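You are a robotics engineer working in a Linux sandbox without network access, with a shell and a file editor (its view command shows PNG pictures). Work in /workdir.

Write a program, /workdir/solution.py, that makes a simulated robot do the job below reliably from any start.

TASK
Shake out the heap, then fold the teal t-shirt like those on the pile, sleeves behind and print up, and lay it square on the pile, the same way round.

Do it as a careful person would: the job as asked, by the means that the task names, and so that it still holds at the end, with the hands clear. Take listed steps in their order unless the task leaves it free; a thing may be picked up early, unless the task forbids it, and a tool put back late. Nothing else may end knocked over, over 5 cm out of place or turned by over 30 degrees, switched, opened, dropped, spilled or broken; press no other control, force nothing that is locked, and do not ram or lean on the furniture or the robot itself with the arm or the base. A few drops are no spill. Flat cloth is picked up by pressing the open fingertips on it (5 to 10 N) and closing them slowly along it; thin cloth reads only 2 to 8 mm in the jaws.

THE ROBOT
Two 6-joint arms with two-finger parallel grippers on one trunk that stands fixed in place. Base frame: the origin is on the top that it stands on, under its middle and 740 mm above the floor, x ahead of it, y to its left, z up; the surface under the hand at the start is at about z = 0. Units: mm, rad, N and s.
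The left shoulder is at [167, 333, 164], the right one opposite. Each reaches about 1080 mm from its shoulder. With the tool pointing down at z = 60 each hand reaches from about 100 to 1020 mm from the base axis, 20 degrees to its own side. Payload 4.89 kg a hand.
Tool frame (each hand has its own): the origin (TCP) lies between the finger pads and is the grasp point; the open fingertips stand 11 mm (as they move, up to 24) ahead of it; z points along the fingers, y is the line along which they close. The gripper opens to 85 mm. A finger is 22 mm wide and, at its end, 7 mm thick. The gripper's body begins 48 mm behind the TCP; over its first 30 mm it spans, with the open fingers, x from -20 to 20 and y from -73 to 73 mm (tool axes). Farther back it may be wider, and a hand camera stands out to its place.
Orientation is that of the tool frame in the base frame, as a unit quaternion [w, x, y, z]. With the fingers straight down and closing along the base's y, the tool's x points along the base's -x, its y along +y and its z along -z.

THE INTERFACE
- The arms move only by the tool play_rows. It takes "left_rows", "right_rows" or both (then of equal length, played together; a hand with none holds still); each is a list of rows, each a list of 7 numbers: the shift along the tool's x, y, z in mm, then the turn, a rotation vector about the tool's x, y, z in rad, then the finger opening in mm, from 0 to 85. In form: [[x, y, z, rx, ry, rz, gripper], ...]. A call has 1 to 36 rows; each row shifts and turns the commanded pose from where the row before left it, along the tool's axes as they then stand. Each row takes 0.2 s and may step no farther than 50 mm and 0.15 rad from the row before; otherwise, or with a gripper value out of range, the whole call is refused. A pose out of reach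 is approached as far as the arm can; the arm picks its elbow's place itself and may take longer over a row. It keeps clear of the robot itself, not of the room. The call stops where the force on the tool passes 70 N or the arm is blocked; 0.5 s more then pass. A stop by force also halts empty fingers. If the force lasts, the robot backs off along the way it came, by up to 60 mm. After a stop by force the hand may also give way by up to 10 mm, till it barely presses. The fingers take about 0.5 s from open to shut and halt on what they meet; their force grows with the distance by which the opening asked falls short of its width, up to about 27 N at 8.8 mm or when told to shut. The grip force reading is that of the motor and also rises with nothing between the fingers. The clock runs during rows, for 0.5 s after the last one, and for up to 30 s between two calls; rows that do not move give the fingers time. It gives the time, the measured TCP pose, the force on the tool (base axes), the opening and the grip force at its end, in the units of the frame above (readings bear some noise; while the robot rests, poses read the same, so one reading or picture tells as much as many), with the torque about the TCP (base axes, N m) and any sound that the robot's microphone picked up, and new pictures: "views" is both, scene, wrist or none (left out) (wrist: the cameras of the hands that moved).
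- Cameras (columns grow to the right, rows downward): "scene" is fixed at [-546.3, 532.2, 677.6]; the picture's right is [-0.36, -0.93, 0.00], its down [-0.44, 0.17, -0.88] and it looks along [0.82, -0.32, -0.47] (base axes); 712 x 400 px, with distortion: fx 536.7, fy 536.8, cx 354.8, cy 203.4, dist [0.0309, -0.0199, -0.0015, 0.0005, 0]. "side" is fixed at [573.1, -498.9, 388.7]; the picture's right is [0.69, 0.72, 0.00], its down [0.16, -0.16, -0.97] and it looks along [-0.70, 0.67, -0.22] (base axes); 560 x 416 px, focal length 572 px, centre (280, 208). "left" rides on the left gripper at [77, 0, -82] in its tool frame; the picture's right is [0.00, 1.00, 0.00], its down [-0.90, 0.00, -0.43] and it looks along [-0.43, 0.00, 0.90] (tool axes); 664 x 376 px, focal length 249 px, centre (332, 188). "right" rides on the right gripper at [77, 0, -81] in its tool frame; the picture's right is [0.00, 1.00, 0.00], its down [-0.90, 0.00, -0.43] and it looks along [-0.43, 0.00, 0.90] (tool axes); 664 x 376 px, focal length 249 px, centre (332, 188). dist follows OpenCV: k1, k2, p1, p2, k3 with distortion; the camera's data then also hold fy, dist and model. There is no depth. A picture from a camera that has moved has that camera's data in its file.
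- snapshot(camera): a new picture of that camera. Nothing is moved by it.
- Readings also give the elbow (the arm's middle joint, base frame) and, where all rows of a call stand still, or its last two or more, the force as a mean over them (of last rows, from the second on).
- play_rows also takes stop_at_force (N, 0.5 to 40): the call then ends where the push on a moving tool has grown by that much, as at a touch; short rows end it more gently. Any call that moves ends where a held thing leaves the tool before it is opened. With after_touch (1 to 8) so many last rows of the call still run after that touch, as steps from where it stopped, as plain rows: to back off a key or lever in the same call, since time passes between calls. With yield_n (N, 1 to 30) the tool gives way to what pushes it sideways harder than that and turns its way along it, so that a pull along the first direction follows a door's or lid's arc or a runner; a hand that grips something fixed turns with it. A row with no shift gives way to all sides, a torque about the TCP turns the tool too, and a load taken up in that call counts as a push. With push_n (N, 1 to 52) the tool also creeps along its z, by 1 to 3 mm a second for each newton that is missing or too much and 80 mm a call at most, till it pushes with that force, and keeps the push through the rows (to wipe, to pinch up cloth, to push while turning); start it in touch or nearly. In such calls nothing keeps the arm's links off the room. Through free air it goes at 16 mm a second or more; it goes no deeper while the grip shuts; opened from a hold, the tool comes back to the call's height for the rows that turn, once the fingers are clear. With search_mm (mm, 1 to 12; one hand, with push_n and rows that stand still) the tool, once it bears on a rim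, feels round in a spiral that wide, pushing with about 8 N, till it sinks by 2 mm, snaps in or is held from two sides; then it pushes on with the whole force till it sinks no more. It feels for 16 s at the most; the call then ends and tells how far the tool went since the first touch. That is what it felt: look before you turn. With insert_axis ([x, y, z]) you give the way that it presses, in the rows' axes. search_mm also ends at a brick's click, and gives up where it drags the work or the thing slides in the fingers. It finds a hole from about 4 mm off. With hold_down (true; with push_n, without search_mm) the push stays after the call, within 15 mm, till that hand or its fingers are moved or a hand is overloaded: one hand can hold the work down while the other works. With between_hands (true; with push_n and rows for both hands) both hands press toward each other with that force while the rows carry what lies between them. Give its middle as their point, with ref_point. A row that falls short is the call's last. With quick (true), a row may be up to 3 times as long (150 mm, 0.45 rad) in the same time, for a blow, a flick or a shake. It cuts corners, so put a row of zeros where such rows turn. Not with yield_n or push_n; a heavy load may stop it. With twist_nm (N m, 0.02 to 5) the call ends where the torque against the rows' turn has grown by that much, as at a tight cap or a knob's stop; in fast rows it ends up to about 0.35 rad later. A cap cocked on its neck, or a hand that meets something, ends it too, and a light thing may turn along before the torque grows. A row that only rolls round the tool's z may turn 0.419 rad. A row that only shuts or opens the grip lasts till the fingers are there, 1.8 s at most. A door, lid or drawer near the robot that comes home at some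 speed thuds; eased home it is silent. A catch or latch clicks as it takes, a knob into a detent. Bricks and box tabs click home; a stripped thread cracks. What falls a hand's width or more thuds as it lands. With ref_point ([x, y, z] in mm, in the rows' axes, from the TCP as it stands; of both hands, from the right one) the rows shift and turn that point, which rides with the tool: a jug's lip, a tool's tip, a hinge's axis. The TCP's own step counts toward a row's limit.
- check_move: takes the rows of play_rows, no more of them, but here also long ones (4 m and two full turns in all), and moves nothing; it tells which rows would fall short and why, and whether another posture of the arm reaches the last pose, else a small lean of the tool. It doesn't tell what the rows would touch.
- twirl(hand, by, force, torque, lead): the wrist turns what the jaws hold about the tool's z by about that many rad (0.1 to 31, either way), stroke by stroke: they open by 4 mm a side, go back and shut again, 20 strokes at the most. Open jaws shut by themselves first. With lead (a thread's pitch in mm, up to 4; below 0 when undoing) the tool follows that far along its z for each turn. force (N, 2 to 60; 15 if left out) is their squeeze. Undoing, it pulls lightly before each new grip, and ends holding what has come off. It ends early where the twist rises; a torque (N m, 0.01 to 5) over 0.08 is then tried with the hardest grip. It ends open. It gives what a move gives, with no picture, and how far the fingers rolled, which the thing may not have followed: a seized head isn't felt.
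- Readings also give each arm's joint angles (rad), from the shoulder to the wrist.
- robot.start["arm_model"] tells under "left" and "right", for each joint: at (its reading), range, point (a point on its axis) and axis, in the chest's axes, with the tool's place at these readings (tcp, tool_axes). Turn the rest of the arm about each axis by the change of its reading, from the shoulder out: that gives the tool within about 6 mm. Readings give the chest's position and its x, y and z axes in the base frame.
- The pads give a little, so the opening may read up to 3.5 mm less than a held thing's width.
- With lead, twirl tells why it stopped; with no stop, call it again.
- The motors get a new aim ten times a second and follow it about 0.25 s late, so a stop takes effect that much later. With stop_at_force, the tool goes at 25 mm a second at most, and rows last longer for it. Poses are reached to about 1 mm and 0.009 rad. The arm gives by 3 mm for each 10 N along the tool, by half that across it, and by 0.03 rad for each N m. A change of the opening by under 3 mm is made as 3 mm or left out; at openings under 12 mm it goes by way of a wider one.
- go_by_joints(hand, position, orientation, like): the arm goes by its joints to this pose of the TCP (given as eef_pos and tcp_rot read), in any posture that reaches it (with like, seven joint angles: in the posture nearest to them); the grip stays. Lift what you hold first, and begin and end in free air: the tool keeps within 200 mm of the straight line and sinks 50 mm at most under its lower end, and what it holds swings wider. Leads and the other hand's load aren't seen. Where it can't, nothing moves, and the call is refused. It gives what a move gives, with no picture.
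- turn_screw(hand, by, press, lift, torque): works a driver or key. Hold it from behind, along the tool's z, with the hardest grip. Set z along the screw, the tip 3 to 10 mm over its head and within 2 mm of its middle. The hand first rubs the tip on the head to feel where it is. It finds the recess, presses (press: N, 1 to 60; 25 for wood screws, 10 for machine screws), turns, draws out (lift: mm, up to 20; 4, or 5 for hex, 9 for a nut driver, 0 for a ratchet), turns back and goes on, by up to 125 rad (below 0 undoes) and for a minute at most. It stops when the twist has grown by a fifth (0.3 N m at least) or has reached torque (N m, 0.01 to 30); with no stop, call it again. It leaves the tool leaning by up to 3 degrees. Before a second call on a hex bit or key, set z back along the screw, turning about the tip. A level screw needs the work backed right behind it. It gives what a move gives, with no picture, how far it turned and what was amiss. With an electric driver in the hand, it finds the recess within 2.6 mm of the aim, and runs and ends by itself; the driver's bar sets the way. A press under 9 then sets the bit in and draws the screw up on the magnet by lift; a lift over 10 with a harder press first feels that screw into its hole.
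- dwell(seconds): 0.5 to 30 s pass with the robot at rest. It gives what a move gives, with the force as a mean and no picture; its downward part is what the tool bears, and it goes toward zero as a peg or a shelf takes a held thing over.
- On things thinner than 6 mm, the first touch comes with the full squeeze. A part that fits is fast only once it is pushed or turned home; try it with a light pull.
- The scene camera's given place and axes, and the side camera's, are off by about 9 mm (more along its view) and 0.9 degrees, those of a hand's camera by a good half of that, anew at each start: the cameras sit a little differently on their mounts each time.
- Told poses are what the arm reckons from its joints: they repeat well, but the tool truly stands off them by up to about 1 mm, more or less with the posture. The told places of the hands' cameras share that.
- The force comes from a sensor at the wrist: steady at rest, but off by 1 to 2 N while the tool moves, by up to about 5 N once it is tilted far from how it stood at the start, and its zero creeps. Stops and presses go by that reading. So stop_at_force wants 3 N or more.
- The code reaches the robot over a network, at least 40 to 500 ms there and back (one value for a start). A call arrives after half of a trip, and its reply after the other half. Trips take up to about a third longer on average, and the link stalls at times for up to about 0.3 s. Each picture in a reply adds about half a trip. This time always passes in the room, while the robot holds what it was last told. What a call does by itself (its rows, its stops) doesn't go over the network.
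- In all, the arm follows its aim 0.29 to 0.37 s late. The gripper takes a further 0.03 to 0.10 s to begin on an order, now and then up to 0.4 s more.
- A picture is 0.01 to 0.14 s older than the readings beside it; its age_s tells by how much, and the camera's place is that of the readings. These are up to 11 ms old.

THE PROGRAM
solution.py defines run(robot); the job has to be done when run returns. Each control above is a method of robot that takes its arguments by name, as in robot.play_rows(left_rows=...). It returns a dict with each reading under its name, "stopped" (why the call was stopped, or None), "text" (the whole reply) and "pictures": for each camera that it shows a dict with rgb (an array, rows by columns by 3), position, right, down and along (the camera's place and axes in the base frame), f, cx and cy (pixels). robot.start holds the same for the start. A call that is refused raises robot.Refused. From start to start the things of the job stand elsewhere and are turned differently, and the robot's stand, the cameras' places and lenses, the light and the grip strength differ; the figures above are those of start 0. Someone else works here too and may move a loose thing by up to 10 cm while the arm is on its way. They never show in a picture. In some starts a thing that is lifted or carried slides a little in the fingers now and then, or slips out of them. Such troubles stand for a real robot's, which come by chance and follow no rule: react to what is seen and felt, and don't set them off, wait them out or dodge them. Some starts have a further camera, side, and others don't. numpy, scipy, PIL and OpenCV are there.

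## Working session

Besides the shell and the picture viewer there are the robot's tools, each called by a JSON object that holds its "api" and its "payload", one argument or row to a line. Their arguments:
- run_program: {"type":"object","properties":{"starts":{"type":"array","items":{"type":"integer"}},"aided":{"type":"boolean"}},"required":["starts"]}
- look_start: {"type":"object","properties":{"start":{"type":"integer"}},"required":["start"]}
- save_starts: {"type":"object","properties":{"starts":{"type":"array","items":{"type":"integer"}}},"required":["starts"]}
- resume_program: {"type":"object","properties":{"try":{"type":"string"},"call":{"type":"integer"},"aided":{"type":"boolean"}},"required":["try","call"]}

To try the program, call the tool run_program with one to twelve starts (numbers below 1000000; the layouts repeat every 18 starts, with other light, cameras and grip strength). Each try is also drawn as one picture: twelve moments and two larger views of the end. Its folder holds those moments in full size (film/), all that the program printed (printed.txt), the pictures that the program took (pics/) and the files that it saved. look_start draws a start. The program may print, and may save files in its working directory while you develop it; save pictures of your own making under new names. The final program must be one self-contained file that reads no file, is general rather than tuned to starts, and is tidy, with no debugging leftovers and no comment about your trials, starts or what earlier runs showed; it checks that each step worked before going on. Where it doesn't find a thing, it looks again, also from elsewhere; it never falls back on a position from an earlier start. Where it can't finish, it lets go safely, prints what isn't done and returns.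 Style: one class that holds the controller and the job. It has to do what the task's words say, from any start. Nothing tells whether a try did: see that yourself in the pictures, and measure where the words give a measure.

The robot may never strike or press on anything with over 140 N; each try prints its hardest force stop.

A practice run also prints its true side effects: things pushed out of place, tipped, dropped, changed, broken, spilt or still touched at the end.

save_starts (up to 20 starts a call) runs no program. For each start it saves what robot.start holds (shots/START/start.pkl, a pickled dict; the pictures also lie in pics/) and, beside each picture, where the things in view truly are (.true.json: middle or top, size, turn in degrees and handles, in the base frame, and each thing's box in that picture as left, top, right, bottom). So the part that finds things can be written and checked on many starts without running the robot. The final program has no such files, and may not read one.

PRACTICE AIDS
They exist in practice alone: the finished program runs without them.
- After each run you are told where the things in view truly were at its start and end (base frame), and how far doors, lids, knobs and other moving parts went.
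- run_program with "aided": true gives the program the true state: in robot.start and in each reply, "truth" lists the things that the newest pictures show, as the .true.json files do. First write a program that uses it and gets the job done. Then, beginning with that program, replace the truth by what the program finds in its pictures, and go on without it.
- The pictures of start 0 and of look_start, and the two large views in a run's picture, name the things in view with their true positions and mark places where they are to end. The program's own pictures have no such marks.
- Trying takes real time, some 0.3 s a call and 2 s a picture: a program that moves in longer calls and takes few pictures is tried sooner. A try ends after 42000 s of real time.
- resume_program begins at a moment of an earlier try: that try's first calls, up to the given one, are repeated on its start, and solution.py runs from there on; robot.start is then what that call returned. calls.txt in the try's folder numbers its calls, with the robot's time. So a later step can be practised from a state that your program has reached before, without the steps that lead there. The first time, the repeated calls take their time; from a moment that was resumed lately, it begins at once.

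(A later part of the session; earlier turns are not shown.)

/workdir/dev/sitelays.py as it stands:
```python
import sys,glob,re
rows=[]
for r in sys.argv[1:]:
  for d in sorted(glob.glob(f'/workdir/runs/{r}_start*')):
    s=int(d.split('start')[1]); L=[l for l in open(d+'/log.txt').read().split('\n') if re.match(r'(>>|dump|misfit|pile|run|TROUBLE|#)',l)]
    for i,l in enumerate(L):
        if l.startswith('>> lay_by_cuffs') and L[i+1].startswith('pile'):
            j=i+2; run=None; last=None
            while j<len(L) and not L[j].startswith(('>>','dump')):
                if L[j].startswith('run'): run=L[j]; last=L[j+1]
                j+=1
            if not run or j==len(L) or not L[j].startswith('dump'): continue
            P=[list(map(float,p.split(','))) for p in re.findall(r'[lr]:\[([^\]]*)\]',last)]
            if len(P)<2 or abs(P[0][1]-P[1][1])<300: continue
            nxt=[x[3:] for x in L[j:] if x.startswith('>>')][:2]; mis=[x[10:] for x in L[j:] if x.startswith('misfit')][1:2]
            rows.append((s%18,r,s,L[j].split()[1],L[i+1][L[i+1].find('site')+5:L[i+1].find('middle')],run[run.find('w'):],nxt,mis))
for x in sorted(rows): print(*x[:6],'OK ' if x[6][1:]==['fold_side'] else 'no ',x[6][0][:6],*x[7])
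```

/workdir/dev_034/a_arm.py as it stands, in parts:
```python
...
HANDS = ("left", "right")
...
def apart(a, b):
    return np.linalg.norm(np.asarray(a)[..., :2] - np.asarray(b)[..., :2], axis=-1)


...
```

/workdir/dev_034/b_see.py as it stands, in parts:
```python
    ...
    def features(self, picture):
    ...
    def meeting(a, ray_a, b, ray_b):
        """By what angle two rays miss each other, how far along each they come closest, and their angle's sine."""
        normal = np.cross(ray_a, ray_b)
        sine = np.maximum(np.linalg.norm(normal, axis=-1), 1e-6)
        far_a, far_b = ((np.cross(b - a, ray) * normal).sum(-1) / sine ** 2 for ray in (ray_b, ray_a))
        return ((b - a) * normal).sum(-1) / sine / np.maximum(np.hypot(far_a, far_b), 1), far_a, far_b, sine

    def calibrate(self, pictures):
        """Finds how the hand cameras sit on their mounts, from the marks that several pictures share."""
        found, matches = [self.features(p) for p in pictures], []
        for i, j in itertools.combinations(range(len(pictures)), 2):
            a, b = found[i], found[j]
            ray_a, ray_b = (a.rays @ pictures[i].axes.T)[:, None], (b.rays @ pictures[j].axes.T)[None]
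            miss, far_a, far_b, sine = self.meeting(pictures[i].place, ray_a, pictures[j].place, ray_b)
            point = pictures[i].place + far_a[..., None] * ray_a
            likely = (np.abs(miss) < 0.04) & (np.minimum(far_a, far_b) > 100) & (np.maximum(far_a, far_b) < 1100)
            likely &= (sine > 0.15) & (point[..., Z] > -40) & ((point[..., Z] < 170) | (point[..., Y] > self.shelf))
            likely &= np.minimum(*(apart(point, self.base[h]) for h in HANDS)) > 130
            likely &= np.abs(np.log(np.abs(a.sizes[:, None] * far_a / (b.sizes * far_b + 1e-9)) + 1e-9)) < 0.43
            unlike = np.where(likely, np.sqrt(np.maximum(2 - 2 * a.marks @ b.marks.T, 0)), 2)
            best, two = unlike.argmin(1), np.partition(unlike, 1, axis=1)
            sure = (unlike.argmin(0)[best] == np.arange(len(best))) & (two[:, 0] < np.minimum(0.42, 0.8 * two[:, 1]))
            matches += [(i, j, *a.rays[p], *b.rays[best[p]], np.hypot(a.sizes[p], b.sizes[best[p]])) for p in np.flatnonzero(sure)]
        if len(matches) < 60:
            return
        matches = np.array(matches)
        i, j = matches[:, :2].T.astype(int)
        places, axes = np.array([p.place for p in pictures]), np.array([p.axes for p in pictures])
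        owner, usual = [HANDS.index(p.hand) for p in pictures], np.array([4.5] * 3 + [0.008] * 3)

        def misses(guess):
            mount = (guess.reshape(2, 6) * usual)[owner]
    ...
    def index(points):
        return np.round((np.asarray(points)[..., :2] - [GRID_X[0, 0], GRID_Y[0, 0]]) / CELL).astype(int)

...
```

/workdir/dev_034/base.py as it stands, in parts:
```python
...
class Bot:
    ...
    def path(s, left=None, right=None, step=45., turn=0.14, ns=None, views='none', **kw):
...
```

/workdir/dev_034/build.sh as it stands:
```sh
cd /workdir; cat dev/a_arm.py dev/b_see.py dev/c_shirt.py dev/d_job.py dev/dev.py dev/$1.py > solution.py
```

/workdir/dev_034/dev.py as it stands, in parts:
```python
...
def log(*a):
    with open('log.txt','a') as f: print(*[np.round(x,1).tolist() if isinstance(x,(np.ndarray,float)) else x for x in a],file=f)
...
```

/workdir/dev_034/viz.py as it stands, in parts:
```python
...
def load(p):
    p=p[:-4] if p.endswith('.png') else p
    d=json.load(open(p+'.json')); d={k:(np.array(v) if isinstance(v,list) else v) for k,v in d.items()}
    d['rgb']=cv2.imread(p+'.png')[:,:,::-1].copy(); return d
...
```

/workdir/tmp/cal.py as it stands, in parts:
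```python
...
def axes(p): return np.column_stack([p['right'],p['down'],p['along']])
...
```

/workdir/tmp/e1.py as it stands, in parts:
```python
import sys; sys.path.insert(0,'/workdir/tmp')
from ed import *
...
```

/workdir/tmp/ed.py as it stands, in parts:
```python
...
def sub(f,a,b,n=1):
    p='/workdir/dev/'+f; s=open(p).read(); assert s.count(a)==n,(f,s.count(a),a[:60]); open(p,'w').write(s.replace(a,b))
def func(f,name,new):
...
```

{"api": "run_program", "payload": {
  "starts": [144,162,180,198,216,234,252,270,154,172,160,178],
  "aided": true
}}

```text
start 144: the program ran to its end; ended at 499 s after 283 calls; force stops 0; side effects: none; picture: runs/035_start144/film.png
truly, at the start (base frame, mm): teal t-shirt middle [126.0, 90.0, 35.0], its own corners (two of the hem, then the upper outer ends) [[207.0, 85.0, 2.0], [131.0, 67.0, 1.0], [109.0, 188.0, 1.0], [187.0, 17.0, 3.0]], the middle of its top edge [35.0, 143.0, 2.0], 17% lying open; washing tub middle [311.0, 527.0, 30.0], turned 12.0 degrees; folded teal t-shirt middle [381.0, -218.0, 52.0], turned -70.0 degrees; folded teal t-shirt middle [392.0, -216.0, 31.0], turned -69.0 degrees; boxed spool middle [440.0, 900.0, 315.0], turned 0.0 degrees; boxed spool middle [355.0, 907.0, 315.0], turned 0.0 degrees; folded teal t-shirt middle [384.0, -211.0, 10.0], turned -72.0 degrees; boxed spool middle [270.0, 904.0, 315.0], turned 0.0 degrees; boxed spool middle [610.0, 903.0, 315.0], turned 0.0 degrees; boxed spool middle [185.0, 904.0, 315.0], turned 0.0 degrees
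truly, at the end (base frame, mm): teal t-shirt middle [588.0, 248.0, 11.0], its own corners (two of the hem, then the upper outer ends) [[404.0, 434.0, 15.0], [666.0, 371.0, 15.0], [655.0, -30.0, 7.0], [545.0, 373.0, 6.0]], the middle of its top edge [614.0, 242.0, 16.0], 42% lying open; folded teal t-shirt middle [381.0, -218.0, 52.0], turned -70.0 degrees; folded teal t-shirt middle [392.0, -216.0, 31.0], turned -69.0 degrees; washing tub middle [311.0, 527.0, 30.0], turned 12.0 degrees; folded teal t-shirt middle [384.0, -211.0, 10.0], turned -72.0 degrees
T: stopped in row 4 (left h|T: the fingers hold no clot|T: the shirt could not be s|pile (the shirt could not be spread out) ! shake open diag cuffs cuffs open cuffs unfold open open diag cuffs cuffs diag ! open open !

start 162: the program did not end by itself; ended at 16 s after 12 calls; force stops 0; side effects: none; picture: runs/035_start162/film.png
truly, at the start (base frame, mm): teal t-shirt middle [126.0, 90.0, 35.0], its own corners (two of the hem, then the upper outer ends) [[207.0, 85.0, 2.0], [131.0, 67.0, 1.0], [109.0, 188.0, 1.0], [187.0, 17.0, 3.0]], the middle of its top edge [35.0, 143.0, 2.0], 17% lying open; washing tub middle [311.0, 527.0, 30.0], turned 12.0 degrees; boxed spool middle [440.0, 900.0, 315.0], turned 0.0 degrees; folded teal t-shirt middle [381.0, -218.0, 52.0], turned -70.0 degrees; boxed spool middle [610.0, 903.0, 315.0], turned 0.0 degrees; folded teal t-shirt middle [392.0, -216.0, 31.0], turned -69.0 degrees; folded teal t-shirt middle [385.0, -210.0, 10.0], turned -72.0 degrees; boxed spool middle [355.0, 908.0, 315.0], turned 0.0 degrees
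truly, at the end (base frame, mm): teal t-shirt middle [126.0, 90.0, 35.0], its own corners (two of the hem, then the upper outer ends) [[207.0, 85.0, 2.0], [131.0, 67.0, 1.0], [109.0, 188.0, 1.0], [187.0, 17.0, 3.0]], the middle of its top edge [35.0, 143.0, 2.0], 17% lying open

start 180: the program ran to its end; ended at 386 s after 217 calls; force stops 0; side effects: none; picture: runs/035_start180/film.png
truly, at the start (base frame, mm): teal t-shirt middle [126.0, 90.0, 35.0], its own corners (two of the hem, then the upper outer ends) [[207.0, 85.0, 2.0], [131.0, 67.0, 1.0], [109.0, 188.0, 1.0], [187.0, 17.0, 3.0]], the middle of its top edge [35.0, 143.0, 2.0], 17% lying open; washing tub middle [311.0, 527.0, 30.0], turned 12.0 degrees; boxed spool middle [440.0, 900.0, 315.0], turned 0.0 degrees; boxed spool middle [355.0, 907.0, 315.0], turned 0.0 degrees; boxed spool middle [610.0, 903.0, 315.0], turned 0.0 degrees; boxed spool middle [270.0, 904.0, 315.0], turned 0.0 degrees; folded teal t-shirt middle [381.0, -218.0, 52.0], turned -70.0 degrees; folded teal t-shirt middle [392.0, -216.0, 31.0], turned -69.0 degrees; folded teal t-shirt middle [384.0, -211.0, 10.0], turned -72.0 degrees; boxed spool middle [185.0, 904.0, 315.0], turned 0.0 degrees
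truly, at the end (base frame, mm): teal t-shirt middle [263.0, 152.0, 13.0], its own corners (two of the hem, then the upper outer ends) [[129.0, 181.0, 2.0], [138.0, 112.0, 2.0], [260.0, 171.0, 15.0], [316.0, 208.0, 15.0]], the middle of its top edge [167.0, 156.0, 2.0], 27% lying open; folded teal t-shirt middle [381.0, -218.0, 52.0], turned -70.0 degrees; folded teal t-shirt middle [392.0, -216.0, 31.0], turned -69.0 degrees; washing tub middle [311.0, 527.0, 30.0], turned 12.0 degrees; folded teal t-shirt middle [384.0, -211.0, 10.0], turned -72.0 degrees
T: a fold has come out aske| on the pile (a fold has come out askew) shake open diag cuffs unfold cuffs unfold diag cuffs unfold cuffs unfold fold fold half !

start 198: the program ran to its end; ended at 507 s after 278 calls; force stops 0; side effects: none; picture: runs/035_start198/film.png
truly, at the start (base frame, mm): teal t-shirt middle [126.0, 90.0, 35.0], its own corners (two of the hem, then the upper outer ends) [[207.0, 85.0, 2.0], [131.0, 67.0, 1.0], [109.0, 188.0, 1.0], [187.0, 17.0, 3.0]], the middle of its top edge [35.0, 143.0, 2.0], 17% lying open; boxed spool middle [440.0, 900.0, 315.0], turned 0.0 degrees; washing tub middle [311.0, 527.0, 30.0], turned 12.0 degrees; boxed spool middle [610.0, 903.0, 315.0], turned 0.0 degrees; boxed spool middle [355.0, 907.0, 315.0], turned 0.0 degrees; boxed spool middle [270.0, 904.0, 315.0], turned 0.0 degrees; folded teal t-shirt middle [381.0, -218.0, 52.0], turned -70.0 degrees; folded teal t-shirt middle [392.0, -216.0, 31.0], turned -69.0 degrees; folded teal t-shirt middle [384.0, -211.0, 10.0], turned -72.0 degrees
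truly, at the end (base frame, mm): teal t-shirt middle [455.0, 170.0, 5.0], its own corners (two of the hem, then the upper outer ends) [[216.0, 345.0, 2.0], [240.0, 9.0, 13.0], [565.0, -94.0, 10.0], [559.0, 439.0, 11.0]], the middle of its top edge [481.0, 163.0, 6.0], 73% lying open; folded teal t-shirt middle [381.0, -218.0, 52.0], turned -70.0 degrees; folded teal t-shirt middle [392.0, -216.0, 31.0], turned -69.0 degrees; washing tub middle [311.0, 527.0, 30.0], turned 12.0 degrees; folded teal t-shirt middle [384.0, -211.0, 10.0], turned -72.0 degrees
T: a fold has come out aske|T: the shirt could not be s|pile (the shirt could not be spread out) shake open diag cuffs unfold cuffs unfold fold fold half ! shake open cuffs open open cuffs unfold diag cuffs !

start 216: the program ran to its end; ended at 336 s after 186 calls; force stops 0; side effects: none; picture: runs/035_start216/film.png
truly, at the start (base frame, mm): teal t-shirt middle [126.0, 90.0, 35.0], its own corners (two of the hem, then the upper outer ends) [[207.0, 85.0, 2.0], [131.0, 67.0, 1.0], [109.0, 188.0, 1.0], [187.0, 17.0, 3.0]], the middle of its top edge [35.0, 143.0, 2.0], 17% lying open; boxed spool middle [440.0, 900.0, 315.0], turned 0.0 degrees; boxed spool middle [610.0, 903.0, 315.0], turned 0.0 degrees; washing tub middle [311.0, 527.0, 30.0], turned 12.0 degrees; boxed spool middle [355.0, 908.0, 315.0], turned 0.0 degrees; folded teal t-shirt middle [381.0, -218.0, 52.0], turned -70.0 degrees; folded teal t-shirt middle [392.0, -216.0, 31.0], turned -69.0 degrees; folded teal t-shirt middle [385.0, -210.0, 10.0], turned -72.0 degrees; boxed spool middle [270.0, 904.0, 315.0], turned 0.0 degrees; boxed spool middle [185.0, 904.0, 315.0], turned 0.0 degrees
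truly, at the end (base frame, mm): teal t-shirt middle [386.0, -214.0, 76.0], its own corners (two of the hem, then the upper outer ends) [[467.0, -112.0, 68.0], [508.0, -229.0, 71.0], [413.0, -260.0, 71.0], [430.0, -176.0, 85.0]], the middle of its top edge [492.0, -166.0, 58.0], 27% lying open; folded teal t-shirt middle [381.0, -218.0, 52.0], turned -70.0 degrees; folded teal t-shirt middle [392.0, -216.0, 31.0], turned -69.0 degrees; washing tub middle [311.0, 527.0, 30.0], turned 12.0 degrees; folded teal t-shirt middle [385.0, -210.0, 10.0], turned -72.0 degrees
None shake open diag diag cuffs open cuffs unfold fold fold half pile

start 234: the program ran to its end; ended at 428 s after 222 calls; force stops 0; side effects: none; picture: runs/035_start234/film.png
truly, at the start (base frame, mm): teal t-shirt middle [126.0, 90.0, 35.0], its own corners (two of the hem, then the upper outer ends) [[207.0, 85.0, 2.0], [131.0, 67.0, 1.0], [109.0, 188.0, 1.0], [187.0, 17.0, 3.0]], the middle of its top edge [35.0, 143.0, 2.0], 17% lying open; washing tub middle [311.0, 527.0, 30.0], turned 12.0 degrees; folded teal t-shirt middle [381.0, -218.0, 52.0], turned -70.0 degrees; boxed spool middle [610.0, 903.0, 315.0], turned 0.0 degrees; folded teal t-shirt middle [392.0, -216.0, 31.0], turned -69.0 degrees; boxed spool middle [270.0, 904.0, 315.0], turned 0.0 degrees; folded teal t-shirt middle [384.0, -211.0, 10.0], turned -72.0 degrees
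truly, at the end (base frame, mm): teal t-shirt middle [383.0, -221.0, 76.0], its own corners (two of the hem, then the upper outer ends) [[478.0, -139.0, 64.0], [514.0, -249.0, 65.0], [404.0, -168.0, 72.0], [378.0, -185.0, 75.0]], the middle of its top edge [491.0, -187.0, 66.0], 27% lying open; folded teal t-shirt middle [381.0, -218.0, 52.0], turned -70.0 degrees; folded teal t-shirt middle [392.0, -216.0, 31.0], turned -69.0 degrees; washing tub middle [311.0, 527.0, 30.0], turned 12.0 degrees; folded teal t-shirt middle [384.0, -211.0, 10.0], turned -72.0 degrees
None shake open diag cuffs unfold cuffs unfold cuffs unfold cuffs unfold fold fold half pile

start 252: the program ran to its end; ended at 286 s after 170 calls; force stops 0; side effects: none; picture: runs/035_start252/film.png
truly, at the start (base frame, mm): teal t-shirt middle [126.0, 90.0, 35.0], its own corners (two of the hem, then the upper outer ends) [[207.0, 85.0, 2.0], [131.0, 67.0, 1.0], [109.0, 188.0, 1.0], [187.0, 17.0, 3.0]], the middle of its top edge [35.0, 143.0, 2.0], 17% lying open; washing tub middle [311.0, 527.0, 30.0], turned 12.0 degrees; boxed spool middle [440.0, 900.0, 315.0], turned 0.0 degrees; boxed spool middle [610.0, 903.0, 315.0], turned 0.0 degrees; boxed spool middle [355.0, 908.0, 315.0], turned 0.0 degrees; folded teal t-shirt middle [381.0, -218.0, 52.0], turned -70.0 degrees; folded teal t-shirt middle [392.0, -216.0, 31.0], turned -69.0 degrees; folded teal t-shirt middle [385.0, -210.0, 10.0], turned -72.0 degrees; boxed spool middle [270.0, 904.0, 315.0], turned 0.0 degrees
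truly, at the end (base frame, mm): teal t-shirt middle [382.0, -213.0, 75.0], its own corners (two of the hem, then the upper outer ends) [[476.0, -109.0, 63.0], [498.0, -223.0, 71.0], [408.0, -266.0, 71.0], [372.0, -156.0, 76.0]], the middle of its top edge [494.0, -170.0, 60.0], 28% lying open; folded teal t-shirt middle [381.0, -218.0, 52.0], turned -70.0 degrees; folded teal t-shirt middle [392.0, -216.0, 31.0], turned -69.0 degrees; washing tub middle [311.0, 527.0, 30.0], turned 12.0 degrees; folded teal t-shirt middle [385.0, -210.0, 10.0], turned -72.0 degrees
None shake open diag cuffs unfold cuffs unfold fold fold half pile

start 270: the program ran to its end; ended at 286 s after 167 calls; force stops 0; side effects: none; picture: runs/035_start270/film.png
truly, at the start (base frame, mm): teal t-shirt middle [126.0, 90.0, 35.0], its own corners (two of the hem, then the upper outer ends) [[207.0, 85.0, 2.0], [131.0, 67.0, 1.0], [109.0, 188.0, 1.0], [187.0, 17.0, 3.0]], the middle of its top edge [35.0, 143.0, 2.0], 17% lying open; boxed spool middle [440.0, 900.0, 315.0], turned 0.0 degrees; boxed spool middle [610.0, 903.0, 315.0], turned 0.0 degrees; boxed spool middle [355.0, 907.0, 315.0], turned 0.0 degrees; washing tub middle [311.0, 527.0, 30.0], turned 12.0 degrees; folded teal t-shirt middle [381.0, -218.0, 52.0], turned -70.0 degrees; folded teal t-shirt middle [392.0, -216.0, 31.0], turned -69.0 degrees; boxed spool middle [270.0, 904.0, 315.0], turned 0.0 degrees; folded teal t-shirt middle [384.0, -211.0, 10.0], turned -72.0 degrees; boxed spool middle [185.0, 904.0, 315.0], turned 0.0 degrees
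truly, at the end (base frame, mm): teal t-shirt middle [384.0, -219.0, 76.0], its own corners (two of the hem, then the upper outer ends) [[465.0, -130.0, 70.0], [512.0, -214.0, 69.0], [372.0, -233.0, 72.0], [437.0, -212.0, 74.0]], the middle of its top edge [496.0, -183.0, 69.0], 27% lying open; folded teal t-shirt middle [381.0, -218.0, 52.0], turned -70.0 degrees; folded teal t-shirt middle [392.0, -216.0, 31.0], turned -69.0 degrees; washing tub middle [311.0, 527.0, 30.0], turned 12.0 degrees; folded teal t-shirt middle [384.0, -211.0, 10.0], turned -72.0 degrees
None shake open diag cuffs unfold cuffs unfold fold fold half pile

start 154: the program ran to its end; ended at 498 s after 256 calls; force stops 0; side effects: none; picture: runs/035_start154/film.png
truly, at the start (base frame, mm): teal t-shirt middle [176.0, -10.0, 35.0], its own corners (two of the hem, then the upper outer ends) [[257.0, -15.0, 2.0], [181.0, -33.0, 1.0], [159.0, 88.0, 1.0], [237.0, -83.0, 3.0]], the middle of its top edge [85.0, 43.0, 2.0], 17% lying open; folded teal t-shirt middle [298.0, -344.0, 52.0], turned -114.0 degrees; folded teal t-shirt middle [305.0, -349.0, 31.0], turned -113.0 degrees; folded teal t-shirt middle [302.0, -339.0, 10.0], turned -115.0 degrees
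truly, at the end (base frame, mm): teal t-shirt middle [366.0, 16.0, 4.0], its own corners (two of the hem, then the upper outer ends) [[672.0, 22.0, 2.0], [459.0, -219.0, 2.0], [125.0, -138.0, 9.0], [411.0, 302.0, 9.0]], the middle of its top edge [190.0, 129.0, 2.0], 93% lying open; folded teal t-shirt middle [298.0, -344.0, 52.0], turned -114.0 degrees; boxed spool middle [490.0, 800.0, 315.0], turned 0.0 degrees; boxed spool middle [405.0, 807.0, 315.0], turned 0.0 degrees; washing tub middle [417.0, 449.0, 30.0], turned 10.0 degrees; boxed spool middle [320.0, 803.0, 315.0], turned 0.0 degrees; folded teal t-shirt middle [305.0, -349.0, 31.0], turned -113.0 degrees; folded teal t-shirt middle [302.0, -339.0, 10.0], turned -115.0 degrees; boxed spool middle [235.0, 804.0, 315.0], turned 0.0 degrees; boxed spool middle [660.0, 802.0, 315.0], turned 0.0 degrees
T: the shirt could not be s|pile (the shirt could not be spread out) shake open diag open open open shake open open diag cuffs open open cuffs unfold cuffs unfold !

start 172: the program ran to its end; ended at 313 s after 191 calls; force stops 0; side effects: none; picture: runs/035_start172/film.png
truly, at the start (base frame, mm): teal t-shirt middle [176.0, -10.0, 35.0], its own corners (two of the hem, then the upper outer ends) [[257.0, -15.0, 2.0], [181.0, -33.0, 1.0], [159.0, 88.0, 1.0], [237.0, -83.0, 3.0]], the middle of its top edge [85.0, 43.0, 2.0], 17% lying open; folded teal t-shirt middle [298.0, -344.0, 52.0], turned -114.0 degrees; folded teal t-shirt middle [305.0, -349.0, 31.0], turned -113.0 degrees; folded teal t-shirt middle [302.0, -339.0, 10.0], turned -115.0 degrees; washing tub middle [417.0, 449.0, 30.0], turned 10.0 degrees
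truly, at the end (base frame, mm): teal t-shirt middle [297.0, -346.0, 74.0], its own corners (two of the hem, then the upper outer ends) [[425.0, -340.0, 68.0], [368.0, -456.0, 75.0], [359.0, -324.0, 72.0], [311.0, -388.0, 72.0]], the middle of its top edge [409.0, -387.0, 66.0], 28% lying open; folded teal t-shirt middle [298.0, -344.0, 52.0], turned -114.0 degrees; boxed spool middle [490.0, 800.0, 315.0], turned 0.0 degrees; boxed spool middle [405.0, 807.0, 315.0], turned 0.0 degrees; washing tub middle [417.0, 449.0, 30.0], turned 10.0 degrees; boxed spool middle [320.0, 803.0, 315.0], turned 0.0 degrees; folded teal t-shirt middle [305.0, -349.0, 31.0], turned -113.0 degrees; folded teal t-shirt middle [302.0, -339.0, 10.0], turned -115.0 degrees; boxed spool middle [235.0, 804.0, 315.0], turned 0.0 degrees; boxed spool middle [660.0, 802.0, 315.0], turned 0.0 degrees
None shake open diag diag cuffs cuffs cuffs unfold fold fold half pile

start 160: the program ran to its end; ended at 307 s after 169 calls; force stops 0; side effects: none; picture: runs/035_start160/film.png
truly, at the start (base frame, mm): teal t-shirt middle [194.0, 60.0, 35.0], its own corners (two of the hem, then the upper outer ends) [[113.0, 65.0, 2.0], [189.0, 83.0, 1.0], [211.0, -38.0, 1.0], [133.0, 133.0, 3.0]], the middle of its top edge [285.0, 7.0, 2.0], 17% lying open; washing tub middle [362.0, 497.0, 30.0], turned 14.0 degrees; folded teal t-shirt middle [313.0, -284.0, 52.0], turned -81.0 degrees; folded teal t-shirt middle [325.0, -279.0, 31.0], turned -80.0 degrees; folded teal t-shirt middle [319.0, -274.0, 10.0], turned -82.0 degrees; boxed spool middle [490.0, 850.0, 315.0], turned 0.0 degrees
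truly, at the end (base frame, mm): teal t-shirt middle [310.0, -285.0, 75.0], its own corners (two of the hem, then the upper outer ends) [[394.0, -223.0, 78.0], [407.0, -342.0, 70.0], [346.0, -245.0, 70.0], [354.0, -327.0, 78.0]], the middle of its top edge [435.0, -260.0, 57.0], 27% lying open; folded teal t-shirt middle [313.0, -284.0, 52.0], turned -81.0 degrees; folded teal t-shirt middle [325.0, -279.0, 31.0], turned -80.0 degrees; washing tub middle [362.0, 497.0, 30.0], turned 14.0 degrees; folded teal t-shirt middle [319.0, -274.0, 10.0], turned -82.0 degrees; boxed spool middle [490.0, 850.0, 315.0], turned 0.0 degrees; boxed spool middle [405.0, 857.0, 315.0], turned 0.0 degrees; boxed spool middle [320.0, 853.0, 315.0], turned 0.0 degrees
None shake open open open cuffs unfold fold fold half pile taut taut

start 178: the program ran to its end; ended at 361 s after 194 calls; force stops 0; side effects: none; picture: runs/035_start178/film.png
truly, at the start (base frame, mm): teal t-shirt middle [194.0, 60.0, 35.0], its own corners (two of the hem, then the upper outer ends) [[113.0, 65.0, 2.0], [189.0, 83.0, 1.0], [211.0, -38.0, 1.0], [133.0, 133.0, 3.0]], the middle of its top edge [285.0, 7.0, 2.0], 17% lying open; folded teal t-shirt middle [313.0, -284.0, 52.0], turned -81.0 degrees; folded teal t-shirt middle [325.0, -278.0, 31.0], turned -80.0 degrees; washing tub middle [362.0, 497.0, 30.0], turned 14.0 degrees; folded teal t-shirt middle [319.0, -274.0, 10.0], turned -82.0 degrees; boxed spool middle [660.0, 853.0, 315.0], turned 0.0 degrees; boxed spool middle [490.0, 850.0, 315.0], turned 0.0 degrees
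truly, at the end (base frame, mm): teal t-shirt middle [313.0, -283.0, 74.0], its own corners (two of the hem, then the upper outer ends) [[404.0, -205.0, 64.0], [403.0, -347.0, 72.0], [357.0, -236.0, 76.0], [349.0, -295.0, 74.0]], the middle of its top edge [434.0, -262.0, 59.0], 27% lying open; folded teal t-shirt middle [313.0, -284.0, 52.0], turned -81.0 degrees; folded teal t-shirt middle [325.0, -278.0, 31.0], turned -80.0 degrees; washing tub middle [362.0, 497.0, 30.0], turned 14.0 degrees; folded teal t-shirt middle [319.0, -274.0, 10.0], turned -82.0 degrees; boxed spool middle [490.0, 850.0, 315.0], turned 0.0 degrees; boxed spool middle [405.0, 858.0, 315.0], turned 0.0 degrees; boxed spool middle [320.0, 854.0, 315.0], turned 0.0 degrees
None shake open cuffs diag cuffs unfold cuffs unfold fold fold half pile taut taut
```

```bash
cd /workdir; ls -la runs/035_start162; cat runs/035_start162/printed.txt; cat runs/035_start162/calls.txt | cut -c1-200; cut -c1-250 runs/035_start162/log.txt; head -16 runs/035_start180/calls.txt | cut -c1-100; head -12 runs/035_start180/log.txt | cut -c1-100
```

```text
total 1084
drwxr-xr-x   4 agent agent   4096 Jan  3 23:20 .
drwxr-xr-x 186 agent agent   4096 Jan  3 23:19 ..
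-rw-r--r--   1 agent agent    230 Jan  1  1970 calls.txt
drwxr-xr-x   2 agent agent   4096 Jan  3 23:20 film
-rw-r--r--   1 agent agent 987760 Jan  1  1970 film.png
-rw-r--r--   1 agent agent   1454 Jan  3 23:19 log.txt
drwxr-xr-x   2 agent agent   4096 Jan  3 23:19 pics
-rw-r--r--   1 agent agent      0 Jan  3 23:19 printed.txt
-rw-r--r--   1 agent agent  93031 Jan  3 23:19 solution.py
1 0.1 s check_move
2 1.9 s play_rows
3 2.2 s check_move
4 4.4 s play_rows
5 4.7 s check_move
6 6.7 s play_rows
7 7.0 s check_move
8 10.0 s play_rows
9 10.3 s check_move
10 13.1 s play_rows
11 13.4 s check_move
12 16.2 s play_rows
#2 t=1.9 w=1  l:[379.8,279.9,490.4,0,-19.8,0.0] F[-0.4,-0.9,0.0] M[0.11,-0.04,-0.01] g85.2 r:[380.1,-149.9,489.6,-0,-19.8,0.1] F[0,-0.1,0.0] M[0.03,0,-0.03] g85.2
   T [[207,85,2],[131,67,1],[109,188,1],[187,17,3]] [35,143,2] 0.2 128.0
#4 t=4.4 w=4  l:[329.4,330.3,330.4,-79.9,-0.1,0.1] F[-0.4,0.1,0.5] M[-0.01,-0.05,0.02] g85.2 r:[429.1,-60.9,299.5,-99.7,-0.3,-0.2] F[-0.5,0.2,0.2] M[-0.01,-0.04,0.01] g85.2
   T [[207,85,2],[131,67,1],[109,188,1],[187,17,3]] [35,143,2] 0.2 128.0
#6 t=6.7 w=5  l:[479.8,199.2,399.8,-165.1,9.8,-0.1] F[-0.1,0.7,-0.1] M[-0.1,0.01,-0.02] g85.2 r:[479.2,-220.4,329.6,-150.3,0,0.4] F[-0.2,0.6,-0.3] M[-0.08,-0.04,0.0] g85.2
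   T [[207,85,2],[131,67,1],[109,188,1],[187,17,3]] [35,143,2] 0.2 128.0
#8 t=10.0 w=8  l:[429.7,160.8,259.7,-99.9,-0,15.0] F[0.1,0.2,0.8] M[-0.05,0.04,0.0] g85.2 r:[359.4,-279.6,401,59.9,0.1,-0.2] F[0,0.2,-0.5] M[-0.01,0.01,0.0] g85.2
   T [[207,85,2],[131,67,1],[109,188,1],[187,17,3]] [35,143,2] 0.2 128.0
#10 t=13.1 w=11  l:[400.4,200.1,330,79.8,-0.2,-0.1] F[0.2,0.3,-0.2] M[-0.02,0.02,-0.01] g85.2 r:[520.7,-129.7,299.4,165.1,-0,-0.3] F[-0.3,0.1,-0.2] M[-0.01,-0.04,0.01] g85.2
   T [[207,85,2],[131,67,1],[109,188,1],[187,17,3]] [35,143,2] 0.2 128.0
#12 t=16.2 w=13  l:[448.9,299.5,490,0,-8.8,0.0] F[-0.1,-0.3,0.1] M[0.04,-0.02,-0.01] g85.2 r:[449.7,-200.5,489.8,0.1,-9.1,0.2] F[-0.1,-0.1,-0.2] M[0.03,-0.01,-0.02] g85.2
   T [[207,85,2],[131,67,1],[109,188,1],[187,17,3]] [35,143,2] 0.2 128.0
1 0.1 s check_move
2 2.0 s play_rows
3 2.3 s check_move
4 4.4 s play_rows
5 4.7 s check_move
6 6.6 s play_rows
7 6.9 s check_move
8 9.8 s play_rows
9 10.1 s check_move
10 12.8 s play_rows
11 13.1 s check_move
12 15.8 s play_rows
13 36.9 s check_move
14 38.5 s play_rows
15 39.0 s check_move
16 40.9 s play_rows
#2 t=2.0 w=2  l:[379.7,280.5,489.9,-0.1,-20,0.3] F[-0.7,-0.8,0.2] M[0.08,-0.07,-0.03] g85.1 r:[380.2
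   T [[207,85,2],[131,67,1],[109,188,1],[187,17,3]] [35,143,2] 0.2 128.0
#4 t=4.4 w=4  l:[329.9,328.7,329.7,-79.9,-0.1,-0.2] F[-0.3,0,0.0] M[0,-0.04,0.0] g85.1 r:[429.7,-60.
   T [[207,85,2],[131,67,1],[109,188,1],[187,17,3]] [35,143,2] 0.2 128.0
#6 t=6.6 w=6  l:[480.6,199.8,400.6,-165,10.3,-0.0] F[0.1,0.9,0.0] M[-0.11,0.01,-0.01] g85.1 r:[481.2
   T [[207,85,2],[131,67,1],[109,188,1],[187,17,3]] [35,143,2] 0.2 128.0
#8 t=9.8 w=9  l:[428.8,160.9,259.8,-99.9,-0.1,15.3] F[0.3,-0.6,1.1] M[0.04,0.05,0.03] g85.1 r:[360,-
   T [[207,85,2],[131,67,1],[109,188,1],[187,17,3]] [35,143,2] 0.2 128.0
#10 t=12.8 w=11  l:[400.3,200,329.6,79.9,-0.1,-0.1] F[-0.1,-0.6,0.0] M[0.07,-0.01,0.0] g85.1 r:[520.
   T [[207,85,2],[131,67,1],[109,188,1],[187,17,3]] [35,143,2] 0.2 128.0
#12 t=15.8 w=13  l:[450.3,300,490.2,0.1,-8.9,-0.1] F[-0.4,-0.7,0.1] M[0.06,-0.05,-0.01] g85.1 r:[449
   T [[207,85,2],[131,67,1],[109,188,1],[187,17,3]] [35,143,2] 0.2 128.0
```

```bash
cd /workdir; cat > tmp/calmem.py <<'E'
import sys,glob,json,resource,time,numpy as np,cv2
from types import SimpleNamespace as NS
src=''.join(open(f'/workdir/{sys.argv[1]}/{n}.py').read() for n in ('a_arm','b_see','c_shirt','d_job')); G={}; exec(src,G)
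rss=lambda:resource.getrusage(resource.RUSAGE_SELF).ru_maxrss//1024
for s in sys.argv[2:]:
    J=G['ShirtFolder'].__new__(G['ShirtFolder']); J.base={'left':np.array([60,420.]),'right':np.array([60,-420.])}; J.shelf=690.; J.mount={h:np.zeros(6) for h in J.base}
    fs=[f for f in sorted(glob.glob(f'/workdir/runs/{s}/pics/*.png')) if '000_' not in f][:12]; P=[]
    for f in fs:
        r=json.load(open(f[:-3]+'json')); P.append(NS(hand=f.split('_')[-1][:-4],rgb=cv2.imread(f)[...,::-1].copy(),f=r['f'],centre=np.array([r['cx'],r['cy']]),place=np.array(r['position']),axes=np.column_stack([r['right'],r['down'],r['along']])))
    r0=rss(); n=[len(J.features(p).rays) for p in P]; r1=rss(); t=time.process_time(); J.calibrate(P)
    print(s,n,'rss',r0,r1,rss(),'cpu %.1f'%(time.process_time()-t),*[np.round(m*[1,1,1,1e3,1e3,1e3],2).tolist() for m in J.mount.values()])
E
python3 tmp/calmem.py dev 035_start162 035_start180
cat > tmp/e2.py <<'E'
import sys; sys.path.insert(0,'/workdir/tmp')
from ed import *
f='b_see.py'
s=open('/workdir/dev/'+f).read()
a=s.index('    def calibrate(self, pictures):'); b=s.index('        if len(matches) < 60:')
new='''    def pair_up(self, first, second, a, b):
        """The pairs of features of two pictures that look alike and can be the same spot on or near the table."""
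        unlike = np.sqrt(np.maximum(2 - 2 * a.marks @ b.marks.T, 0))
        p, q = np.nonzero(unlike < 0.53)
        ray_a, ray_b = a.rays[p] @ first.axes.T, b.rays[q] @ second.axes.T
        miss, far_a, far_b, sine = self.meeting(first.place, ray_a, second.place, ray_b)
        point = first.place + far_a[:, None] * ray_a
        likely = (np.abs(miss) < 0.04) & (np.minimum(far_a, far_b) > 100) & (np.maximum(far_a, far_b) < 1100)
        likely &= (sine > 0.15) & (point[:, Z] > -40) & ((point[:, Z] < 170) | (point[:, Y] > self.shelf))
        likely &= np.minimum(*(apart(point, self.base[h]) for h in HANDS)) > 130
        likely &= np.abs(np.log(np.abs(a.sizes[p] * far_a / (b.sizes[q] * far_b + 1e-9)) + 1e-9)) < 0.43
        unlike[p[~likely], q[~likely]] = 2
        best, two = unlike.argmin(1), np.partition(unlike, 1, axis=1)
        sure = (unlike.argmin(0)[best] == np.arange(len(best))) & (two[:, 0] < np.minimum(0.42, 0.8 * two[:, 1]))
        return zip(np.flatnonzero(sure), best[sure])

    def calibrate(self, pictures):
        """Finds how the hand cameras sit on their mounts, from the marks that several pictures share."""
        found, matches = [self.features(p) for p in pictures], []
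        for (i, a), (j, b) in itertools.combinations(enumerate(found), 2):
            matches += [(i, j, *a.rays[p], *b.rays[q], np.hypot(a.sizes[p], b.sizes[q])) for p, q in self.pair_up(pictures[i], pictures[j], a, b)]
'''
open('/workdir/dev/'+f,'w').write(s[:a]+new+s[b:])
E
python3 tmp/e2.py; python3 tmp/calmem.py dev 035_start162 035_start180
```

```text
035_start162 [2256, 1458, 1347, 1138, 1299, 1391, 794, 1157, 929, 894, 1848, 1096] rss 109 177 623 cpu 33.9 [-6.73, -0.29, 2.49, -3.28, -2.57, 6.07] [2.95, -4.54, -1.73, -10.01, 3.79, 2.03]
035_start180 [1585, 1368, 634, 946, 881, 1338, 345, 967, 470, 774, 1310, 1018] rss 623 623 623 cpu 21.7 [-4.34, -6.95, 5.67, 0.09, -1.69, 12.12] [-3.37, 1.99, 6.25, -1.84, 1.42, 1.02]
035_start162 [2256, 1458, 1347, 1138, 1299, 1391, 794, 1157, 929, 894, 1848, 1096] rss 109 177 194 cpu 6.4 [-6.73, -0.29, 2.49, -3.28, -2.57, 6.07] [2.95, -4.54, -1.73, -10.01, 3.79, 2.03]
035_start180 [1585, 1368, 634, 946, 881, 1338, 345, 967, 470, 774, 1310, 1018] rss 194 194 194 cpu 4.3 [-4.34, -6.95, 5.67, 0.09, -1.69, 12.12] [-3.37, 1.99, 6.25, -1.84, 1.42, 1.02]
```

```bash
cd /workdir; for s in 144 180 198 216 234 252 270 154 172 160 178; do echo == $s; grep -E "^(TROUBLE|END|>> draw_taut|block|misfit \['left', 'right', 'length)" runs/035_start$s/log.txt | uniq | cut -c1-260;  grep -E "^edges" runs/035_start$s/log.txt | uniq | tail -2; grep -E '^placing' runs/035_start$s/log.txt | awk '$3>8'; done; python3 dev/sitelays.py 035 | sed 's/\.0//g'
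```

```text
== 144
TROUBLE stopped in row 4 (left hand): the held thing left the tool; the commanded pose is now the measured one
TROUBLE the fingers hold no cloth
TROUBLE the shirt could not be spread out
== 180
misfit ['left', 'right', 'length'] 3656.0 3656.0 76.0
block 234.9 201.3 1.0 [[-21.9, 22.3], [-5.6, -45.3], [109.4, 26.2], [161.2, 68.9]] [18.5, 1.5] 42.0
TROUBLE a fold has come out askew
edges [111, 105, 100, 94, 88] [-93, -96, -94, -90, -89]
edges [111, 110, 104] [-96, -96, -89]
== 198
misfit ['left', 'right', 'length'] 3632.0 3632.0 628.0
block 231.4 197.4 1.0 [[-15.4, 34.2], [-1.4, -41.5], [80.8, 61.3], [140.6, 59.8]] [5.9, -1.1] 37.0
TROUBLE a fold has come out askew
TROUBLE the shirt could not be spread out
edges [106, 103, 99, 96, 94] [-87, -91, -92, -89, -88]
edges [115, 111, 117] [-93, -87, -75]
== 216
misfit ['left', 'right', 'length'] 40.0 40.0 52.0
block 234.7 200.7 1.0 [[-1.3, 33.7], [22.4, -68.0], [136.9, -48.7], [74.2, 12.5]] [12.3, 0.2] 36.0
misfit ['left', 'right', 'length'] 40.0 40.0 52.0
block 234.7 200.7 1.0 [[-1.3, 33.7], [22.4, -68.0], [136.9, -48.7], [74.2, 12.5]] [12.3, 0.2] 36.0
END a top 98.0 corners [[-103.2, -92.2], [119.9, -89.8], [113.5, 98.6], [-106.3, 99.3]] [78.0, 73.0, 58.0, 80.0] hem [[114.4, 71.7], [113.2, -52.3]] neck [119.6, 12.4] 58.0
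edges [93, 101, 102, 98, 95] [-105, -103, -99, -93, -88]
edges [94, 99, 100] [-107, -104, -103]
placing rise 24.7 printed 1.09 fill 0.97 ext [-110.0, 127.0, -99.0, 106.0] mark [-47.4, -0.3] turn 1.5
== 234
misfit ['left', 'right', 'length'] 3080.0 3080.0 40.0
block 234.8 195.9 1.0 [[-16.9, 13.6], [-13.4, -40.6], [83.9, 46.7], [129.0, 44.5]] [6.8, 0.5] 38.0
misfit ['left', 'right', 'length'] 3080.0 3080.0 40.0
block 234.8 195.9 1.0 [[-16.9, 13.6], [-13.4, -40.6], [83.9, 46.7], [129.0, 44.5]] [6.8, 0.5] 38.0
END a top 103.0 corners [[-110.7, -94.5], [106.8, -98.6], [100.9, 97.0], [-104.8, 92.6]] [85.0, 84.0, 92.0, 80.0] hem [[116.7, 43.5], [113.2, -72.2]] neck [112.6, -6.1] 66.0
edges [100, 98, 96, 95, 88] [-96, -96, -96, -92, -89]
edges [107, 101, 100] [-98, -96, -92]
placing rise 23.5 printed 1.12 fill 0.99 ext [-111.0, 118.0, -110.0, 100.0] mark [-61.3, 0.6] turn -1.9
== 252
misfit ['left', 'right', 'length'] 1768.0 1768.0 864.0
block 232.3 216.6 1.0 [[-14.1, 25.0], [0.4, -53.0], [132.1, -57.2], [118.3, 50.0]] [7.8, -9.3] 35.0
misfit ['left', 'right', 'length'] 1768.0 1768.0 864.0
block 232.3 216.6 1.0 [[-14.1, 25.0], [0.4, -53.0], [132.1, -57.2], [118.3, 50.0]] [7.8, -9.3] 35.0
END a top 100.0 corners [[-107.6, -93.2], [100.0, -102.0], [110.9, 111.2], [-103.5, 104.4]] [77.0, 65.0, 63.0, 88.0] hem [[125.2, 71.9], [106.7, -42.8]] neck [121.2, 8.4] 60.0
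edges [100, 98, 97, 95, 91] [-109, -107, -100, -98, -95]
edges [106, 102, 105] [-117, -101, -96]
placing rise 24.5 printed 1.11 fill 0.95 ext [-108.0, 124.0, -109.0, 118.0] mark [-51.8, 6.6] turn -0.0
== 270
misfit ['left', 'right', 'length'] 1592.0 1592.0 164.0
block 233.6 200.4 1.0 [[-13.9, 30.1], [-2.4, -40.9], [153.7, -2.7], [97.8, -14.0]] [16.5, -4.8] 40.0
misfit ['left', 'right', 'length'] 1592.0 1592.0 164.0
block 233.6 200.4 1.0 [[-13.9, 30.1], [-2.4, -40.9], [153.7, -2.7], [97.8, -14.0]] [16.5, -4.8] 40.0
END a top 102.0 corners [[-105.3, -89.7], [109.9, -109.0], [96.7, 103.1], [-109.6, 96.2]] [77.0, 70.0, 73.0, 79.0] hem [[108.1, 53.3], [120.5, -42.2]] neck [117.2, -7.4] 69.0
edges [87, 99, 94, 92, 89] [-102, -99, -95, -91, -89]
edges [101, 100, 106] [-106, -97, -87]
placing rise 22.4 printed 1.11 fill 0.96 ext [-108.0, 121.0, -107.0, 108.0] mark [-53.0, -7.5] turn 1.6
== 154
TROUBLE the shirt could not be spread out
== 172
misfit ['left', 'right', 'length'] 1448.0 1448.0 104.0
block 234.2 201.0 1.0 [[-15.0, 37.2], [3.5, -43.6], [91.0, 55.6], [114.3, -23.8]] [9.7, 4.0] 37.0
misfit ['left', 'right', 'length'] 1448.0 1448.0 104.0
block 234.2 201.0 1.0 [[-15.0, 37.2], [3.5, -43.6], [91.0, 55.6], [114.3, -23.8]] [9.7, 4.0] 37.0
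END a top 95.0 corners [[111.1, -104.3], [104.4, 108.0], [-105.6, 95.8], [-109.0, -98.0]] [78.0, 78.0, 80.0, 71.0] hem [[115.0, 55.0], [108.0, -74.1]] neck [118.7, 5.4] 66.0
edges [102, 101, 101, 100, 98] [-93, -97, -100, -101, -99]
edges [104, 107, 109] [-95, -97, -94]
placing rise 24.1 printed 1.06 fill 0.96 ext [-114.0, 125.0, -106.0, 109.0] mark [-52.0, 3.0] turn -1.6
== 160
misfit ['left', 'right', 'length'] 472.0 472.0 0.0
block 228.6 193.4 1.0 [[1.8, 19.3], [35.6, -58.7], [91.0, 40.7], [108.1, -43.9]] [16.2, 7.2] 39.0
misfit ['left', 'right', 'length'] 472.0 472.0 0.0
block 228.6 193.4 1.0 [[1.8, 19.3], [35.6, -58.7], [91.0, 40.7], [108.1, -43.9]] [16.2, 7.2] 39.0
>> draw_taut
END a top 105.0 corners [[-107.5, -91.4], [116.1, -88.1], [121.3, 83.4], [-106.4, 98.0]] [95.0, 75.0, 72.0, 83.0] hem [[88.1, 48.3], [81.4, -71.2]] neck [122.5, 5.1] 57.0
edges [86, 96, 97, 96, 90] [-91, -99, -101, -97, -90]
edges [95, 99, 98] [-93, -98, -98]
placing rise 26.1 printed 1.00 fill 0.99 ext [-124.0, 117.0, -99.0, 104.0] mark [-48.4, 10.1] turn -2.3
placing rise 25.2 printed 1.02 fill 0.99 ext [-119.0, 125.0, -99.0, 103.0] mark [-38.3, 9.8] turn -2.0
== 178
misfit ['left', 'right', 'length'] 840.0 840.0 64.0
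block 231.1 198.7 1.0 [[-1.5, 34.7], [6.2, -36.7], [100.5, 54.9], [106.8, -10.5]] [16.0, -2.5] 43.0
misfit ['left', 'right', 'length'] 840.0 840.0 64.0
block 231.1 198.7 1.0 [[-1.5, 34.7], [6.2, -36.7], [100.5, 54.9], [106.8, -10.5]] [16.0, -2.5] 43.0
>> draw_taut
END a top 94.0 corners [[-103.1, -98.9], [112.6, -96.1], [111.1, 98.1], [-108.2, 97.9]] [80.0, 60.0, 74.0, 80.0] hem [[101.9, 63.2], [76.5, -76.5]] neck [121.7, 1.9] 59.0
edges [90, 101, 99, 101, 98] [-92, -99, -99, -92, -85]
edges [99, 104, 101] [-95, -99, -100]
placing rise 23.0 printed 1.06 fill 0.99 ext [-120.0, 113.0, -101.0, 108.0] mark [-52.2, 0.6] turn 0.9
placing rise 23.2 printed 1.10 fill 1.00 ext [-115.0, 122.0, -101.0, 106.0] mark [-41.6, 1.2] turn 1.4
0 035 144 9 [162, 140] -6  w45 t38 z80,80 no  unfold 49084 18192 4232
0 035 180 12 [162, 140] -6  w29 t37 z80,80 OK  unfold 3276 928 0
0 035 180 7 [162, 140] -6  w12 t37 z28,80 no  unfold 22192 6652 1100
0 035 198 18 [170, 144] -6  w24 t50 z81,81 no  unfold 32576 18004 172
0 035 198 7 [170, 144] -6  w43 t50 z81,81 OK  unfold 3368 152 0
0 035 216 8 [162, 144] -6  w17 t37 z80,80 OK  unfold 5752 648 0
0 035 234 11 [162, 136] -6  w38 t50 z82,82 OK  unfold 3148 276 0
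0 035 234 7 [162, 136] -6  w36 t50 z82,82 no  unfold 24704 8892 452
0 035 252 7 [162, 136] -6  w32 t37 z82,82 OK  unfold 4904 1000 0
0 035 270 7 [162, 136] -6  w34 t50 z87,87 OK  unfold 3712 916 0
10 035 154 17 [178, 132] -32  w0 t69 z43,80 no  unfold
10 035 172 8 [178, 120] -30  w0 t56 z37,80 OK  unfold 3192 148 0
16 035 160 6 [178, 148] -22  w0 t49 z34,80 OK  unfold 8488 1164 0
16 035 178 8 [178, 148] -22  w0 t49 z34,80 OK  unfold 6156 1256 0
```

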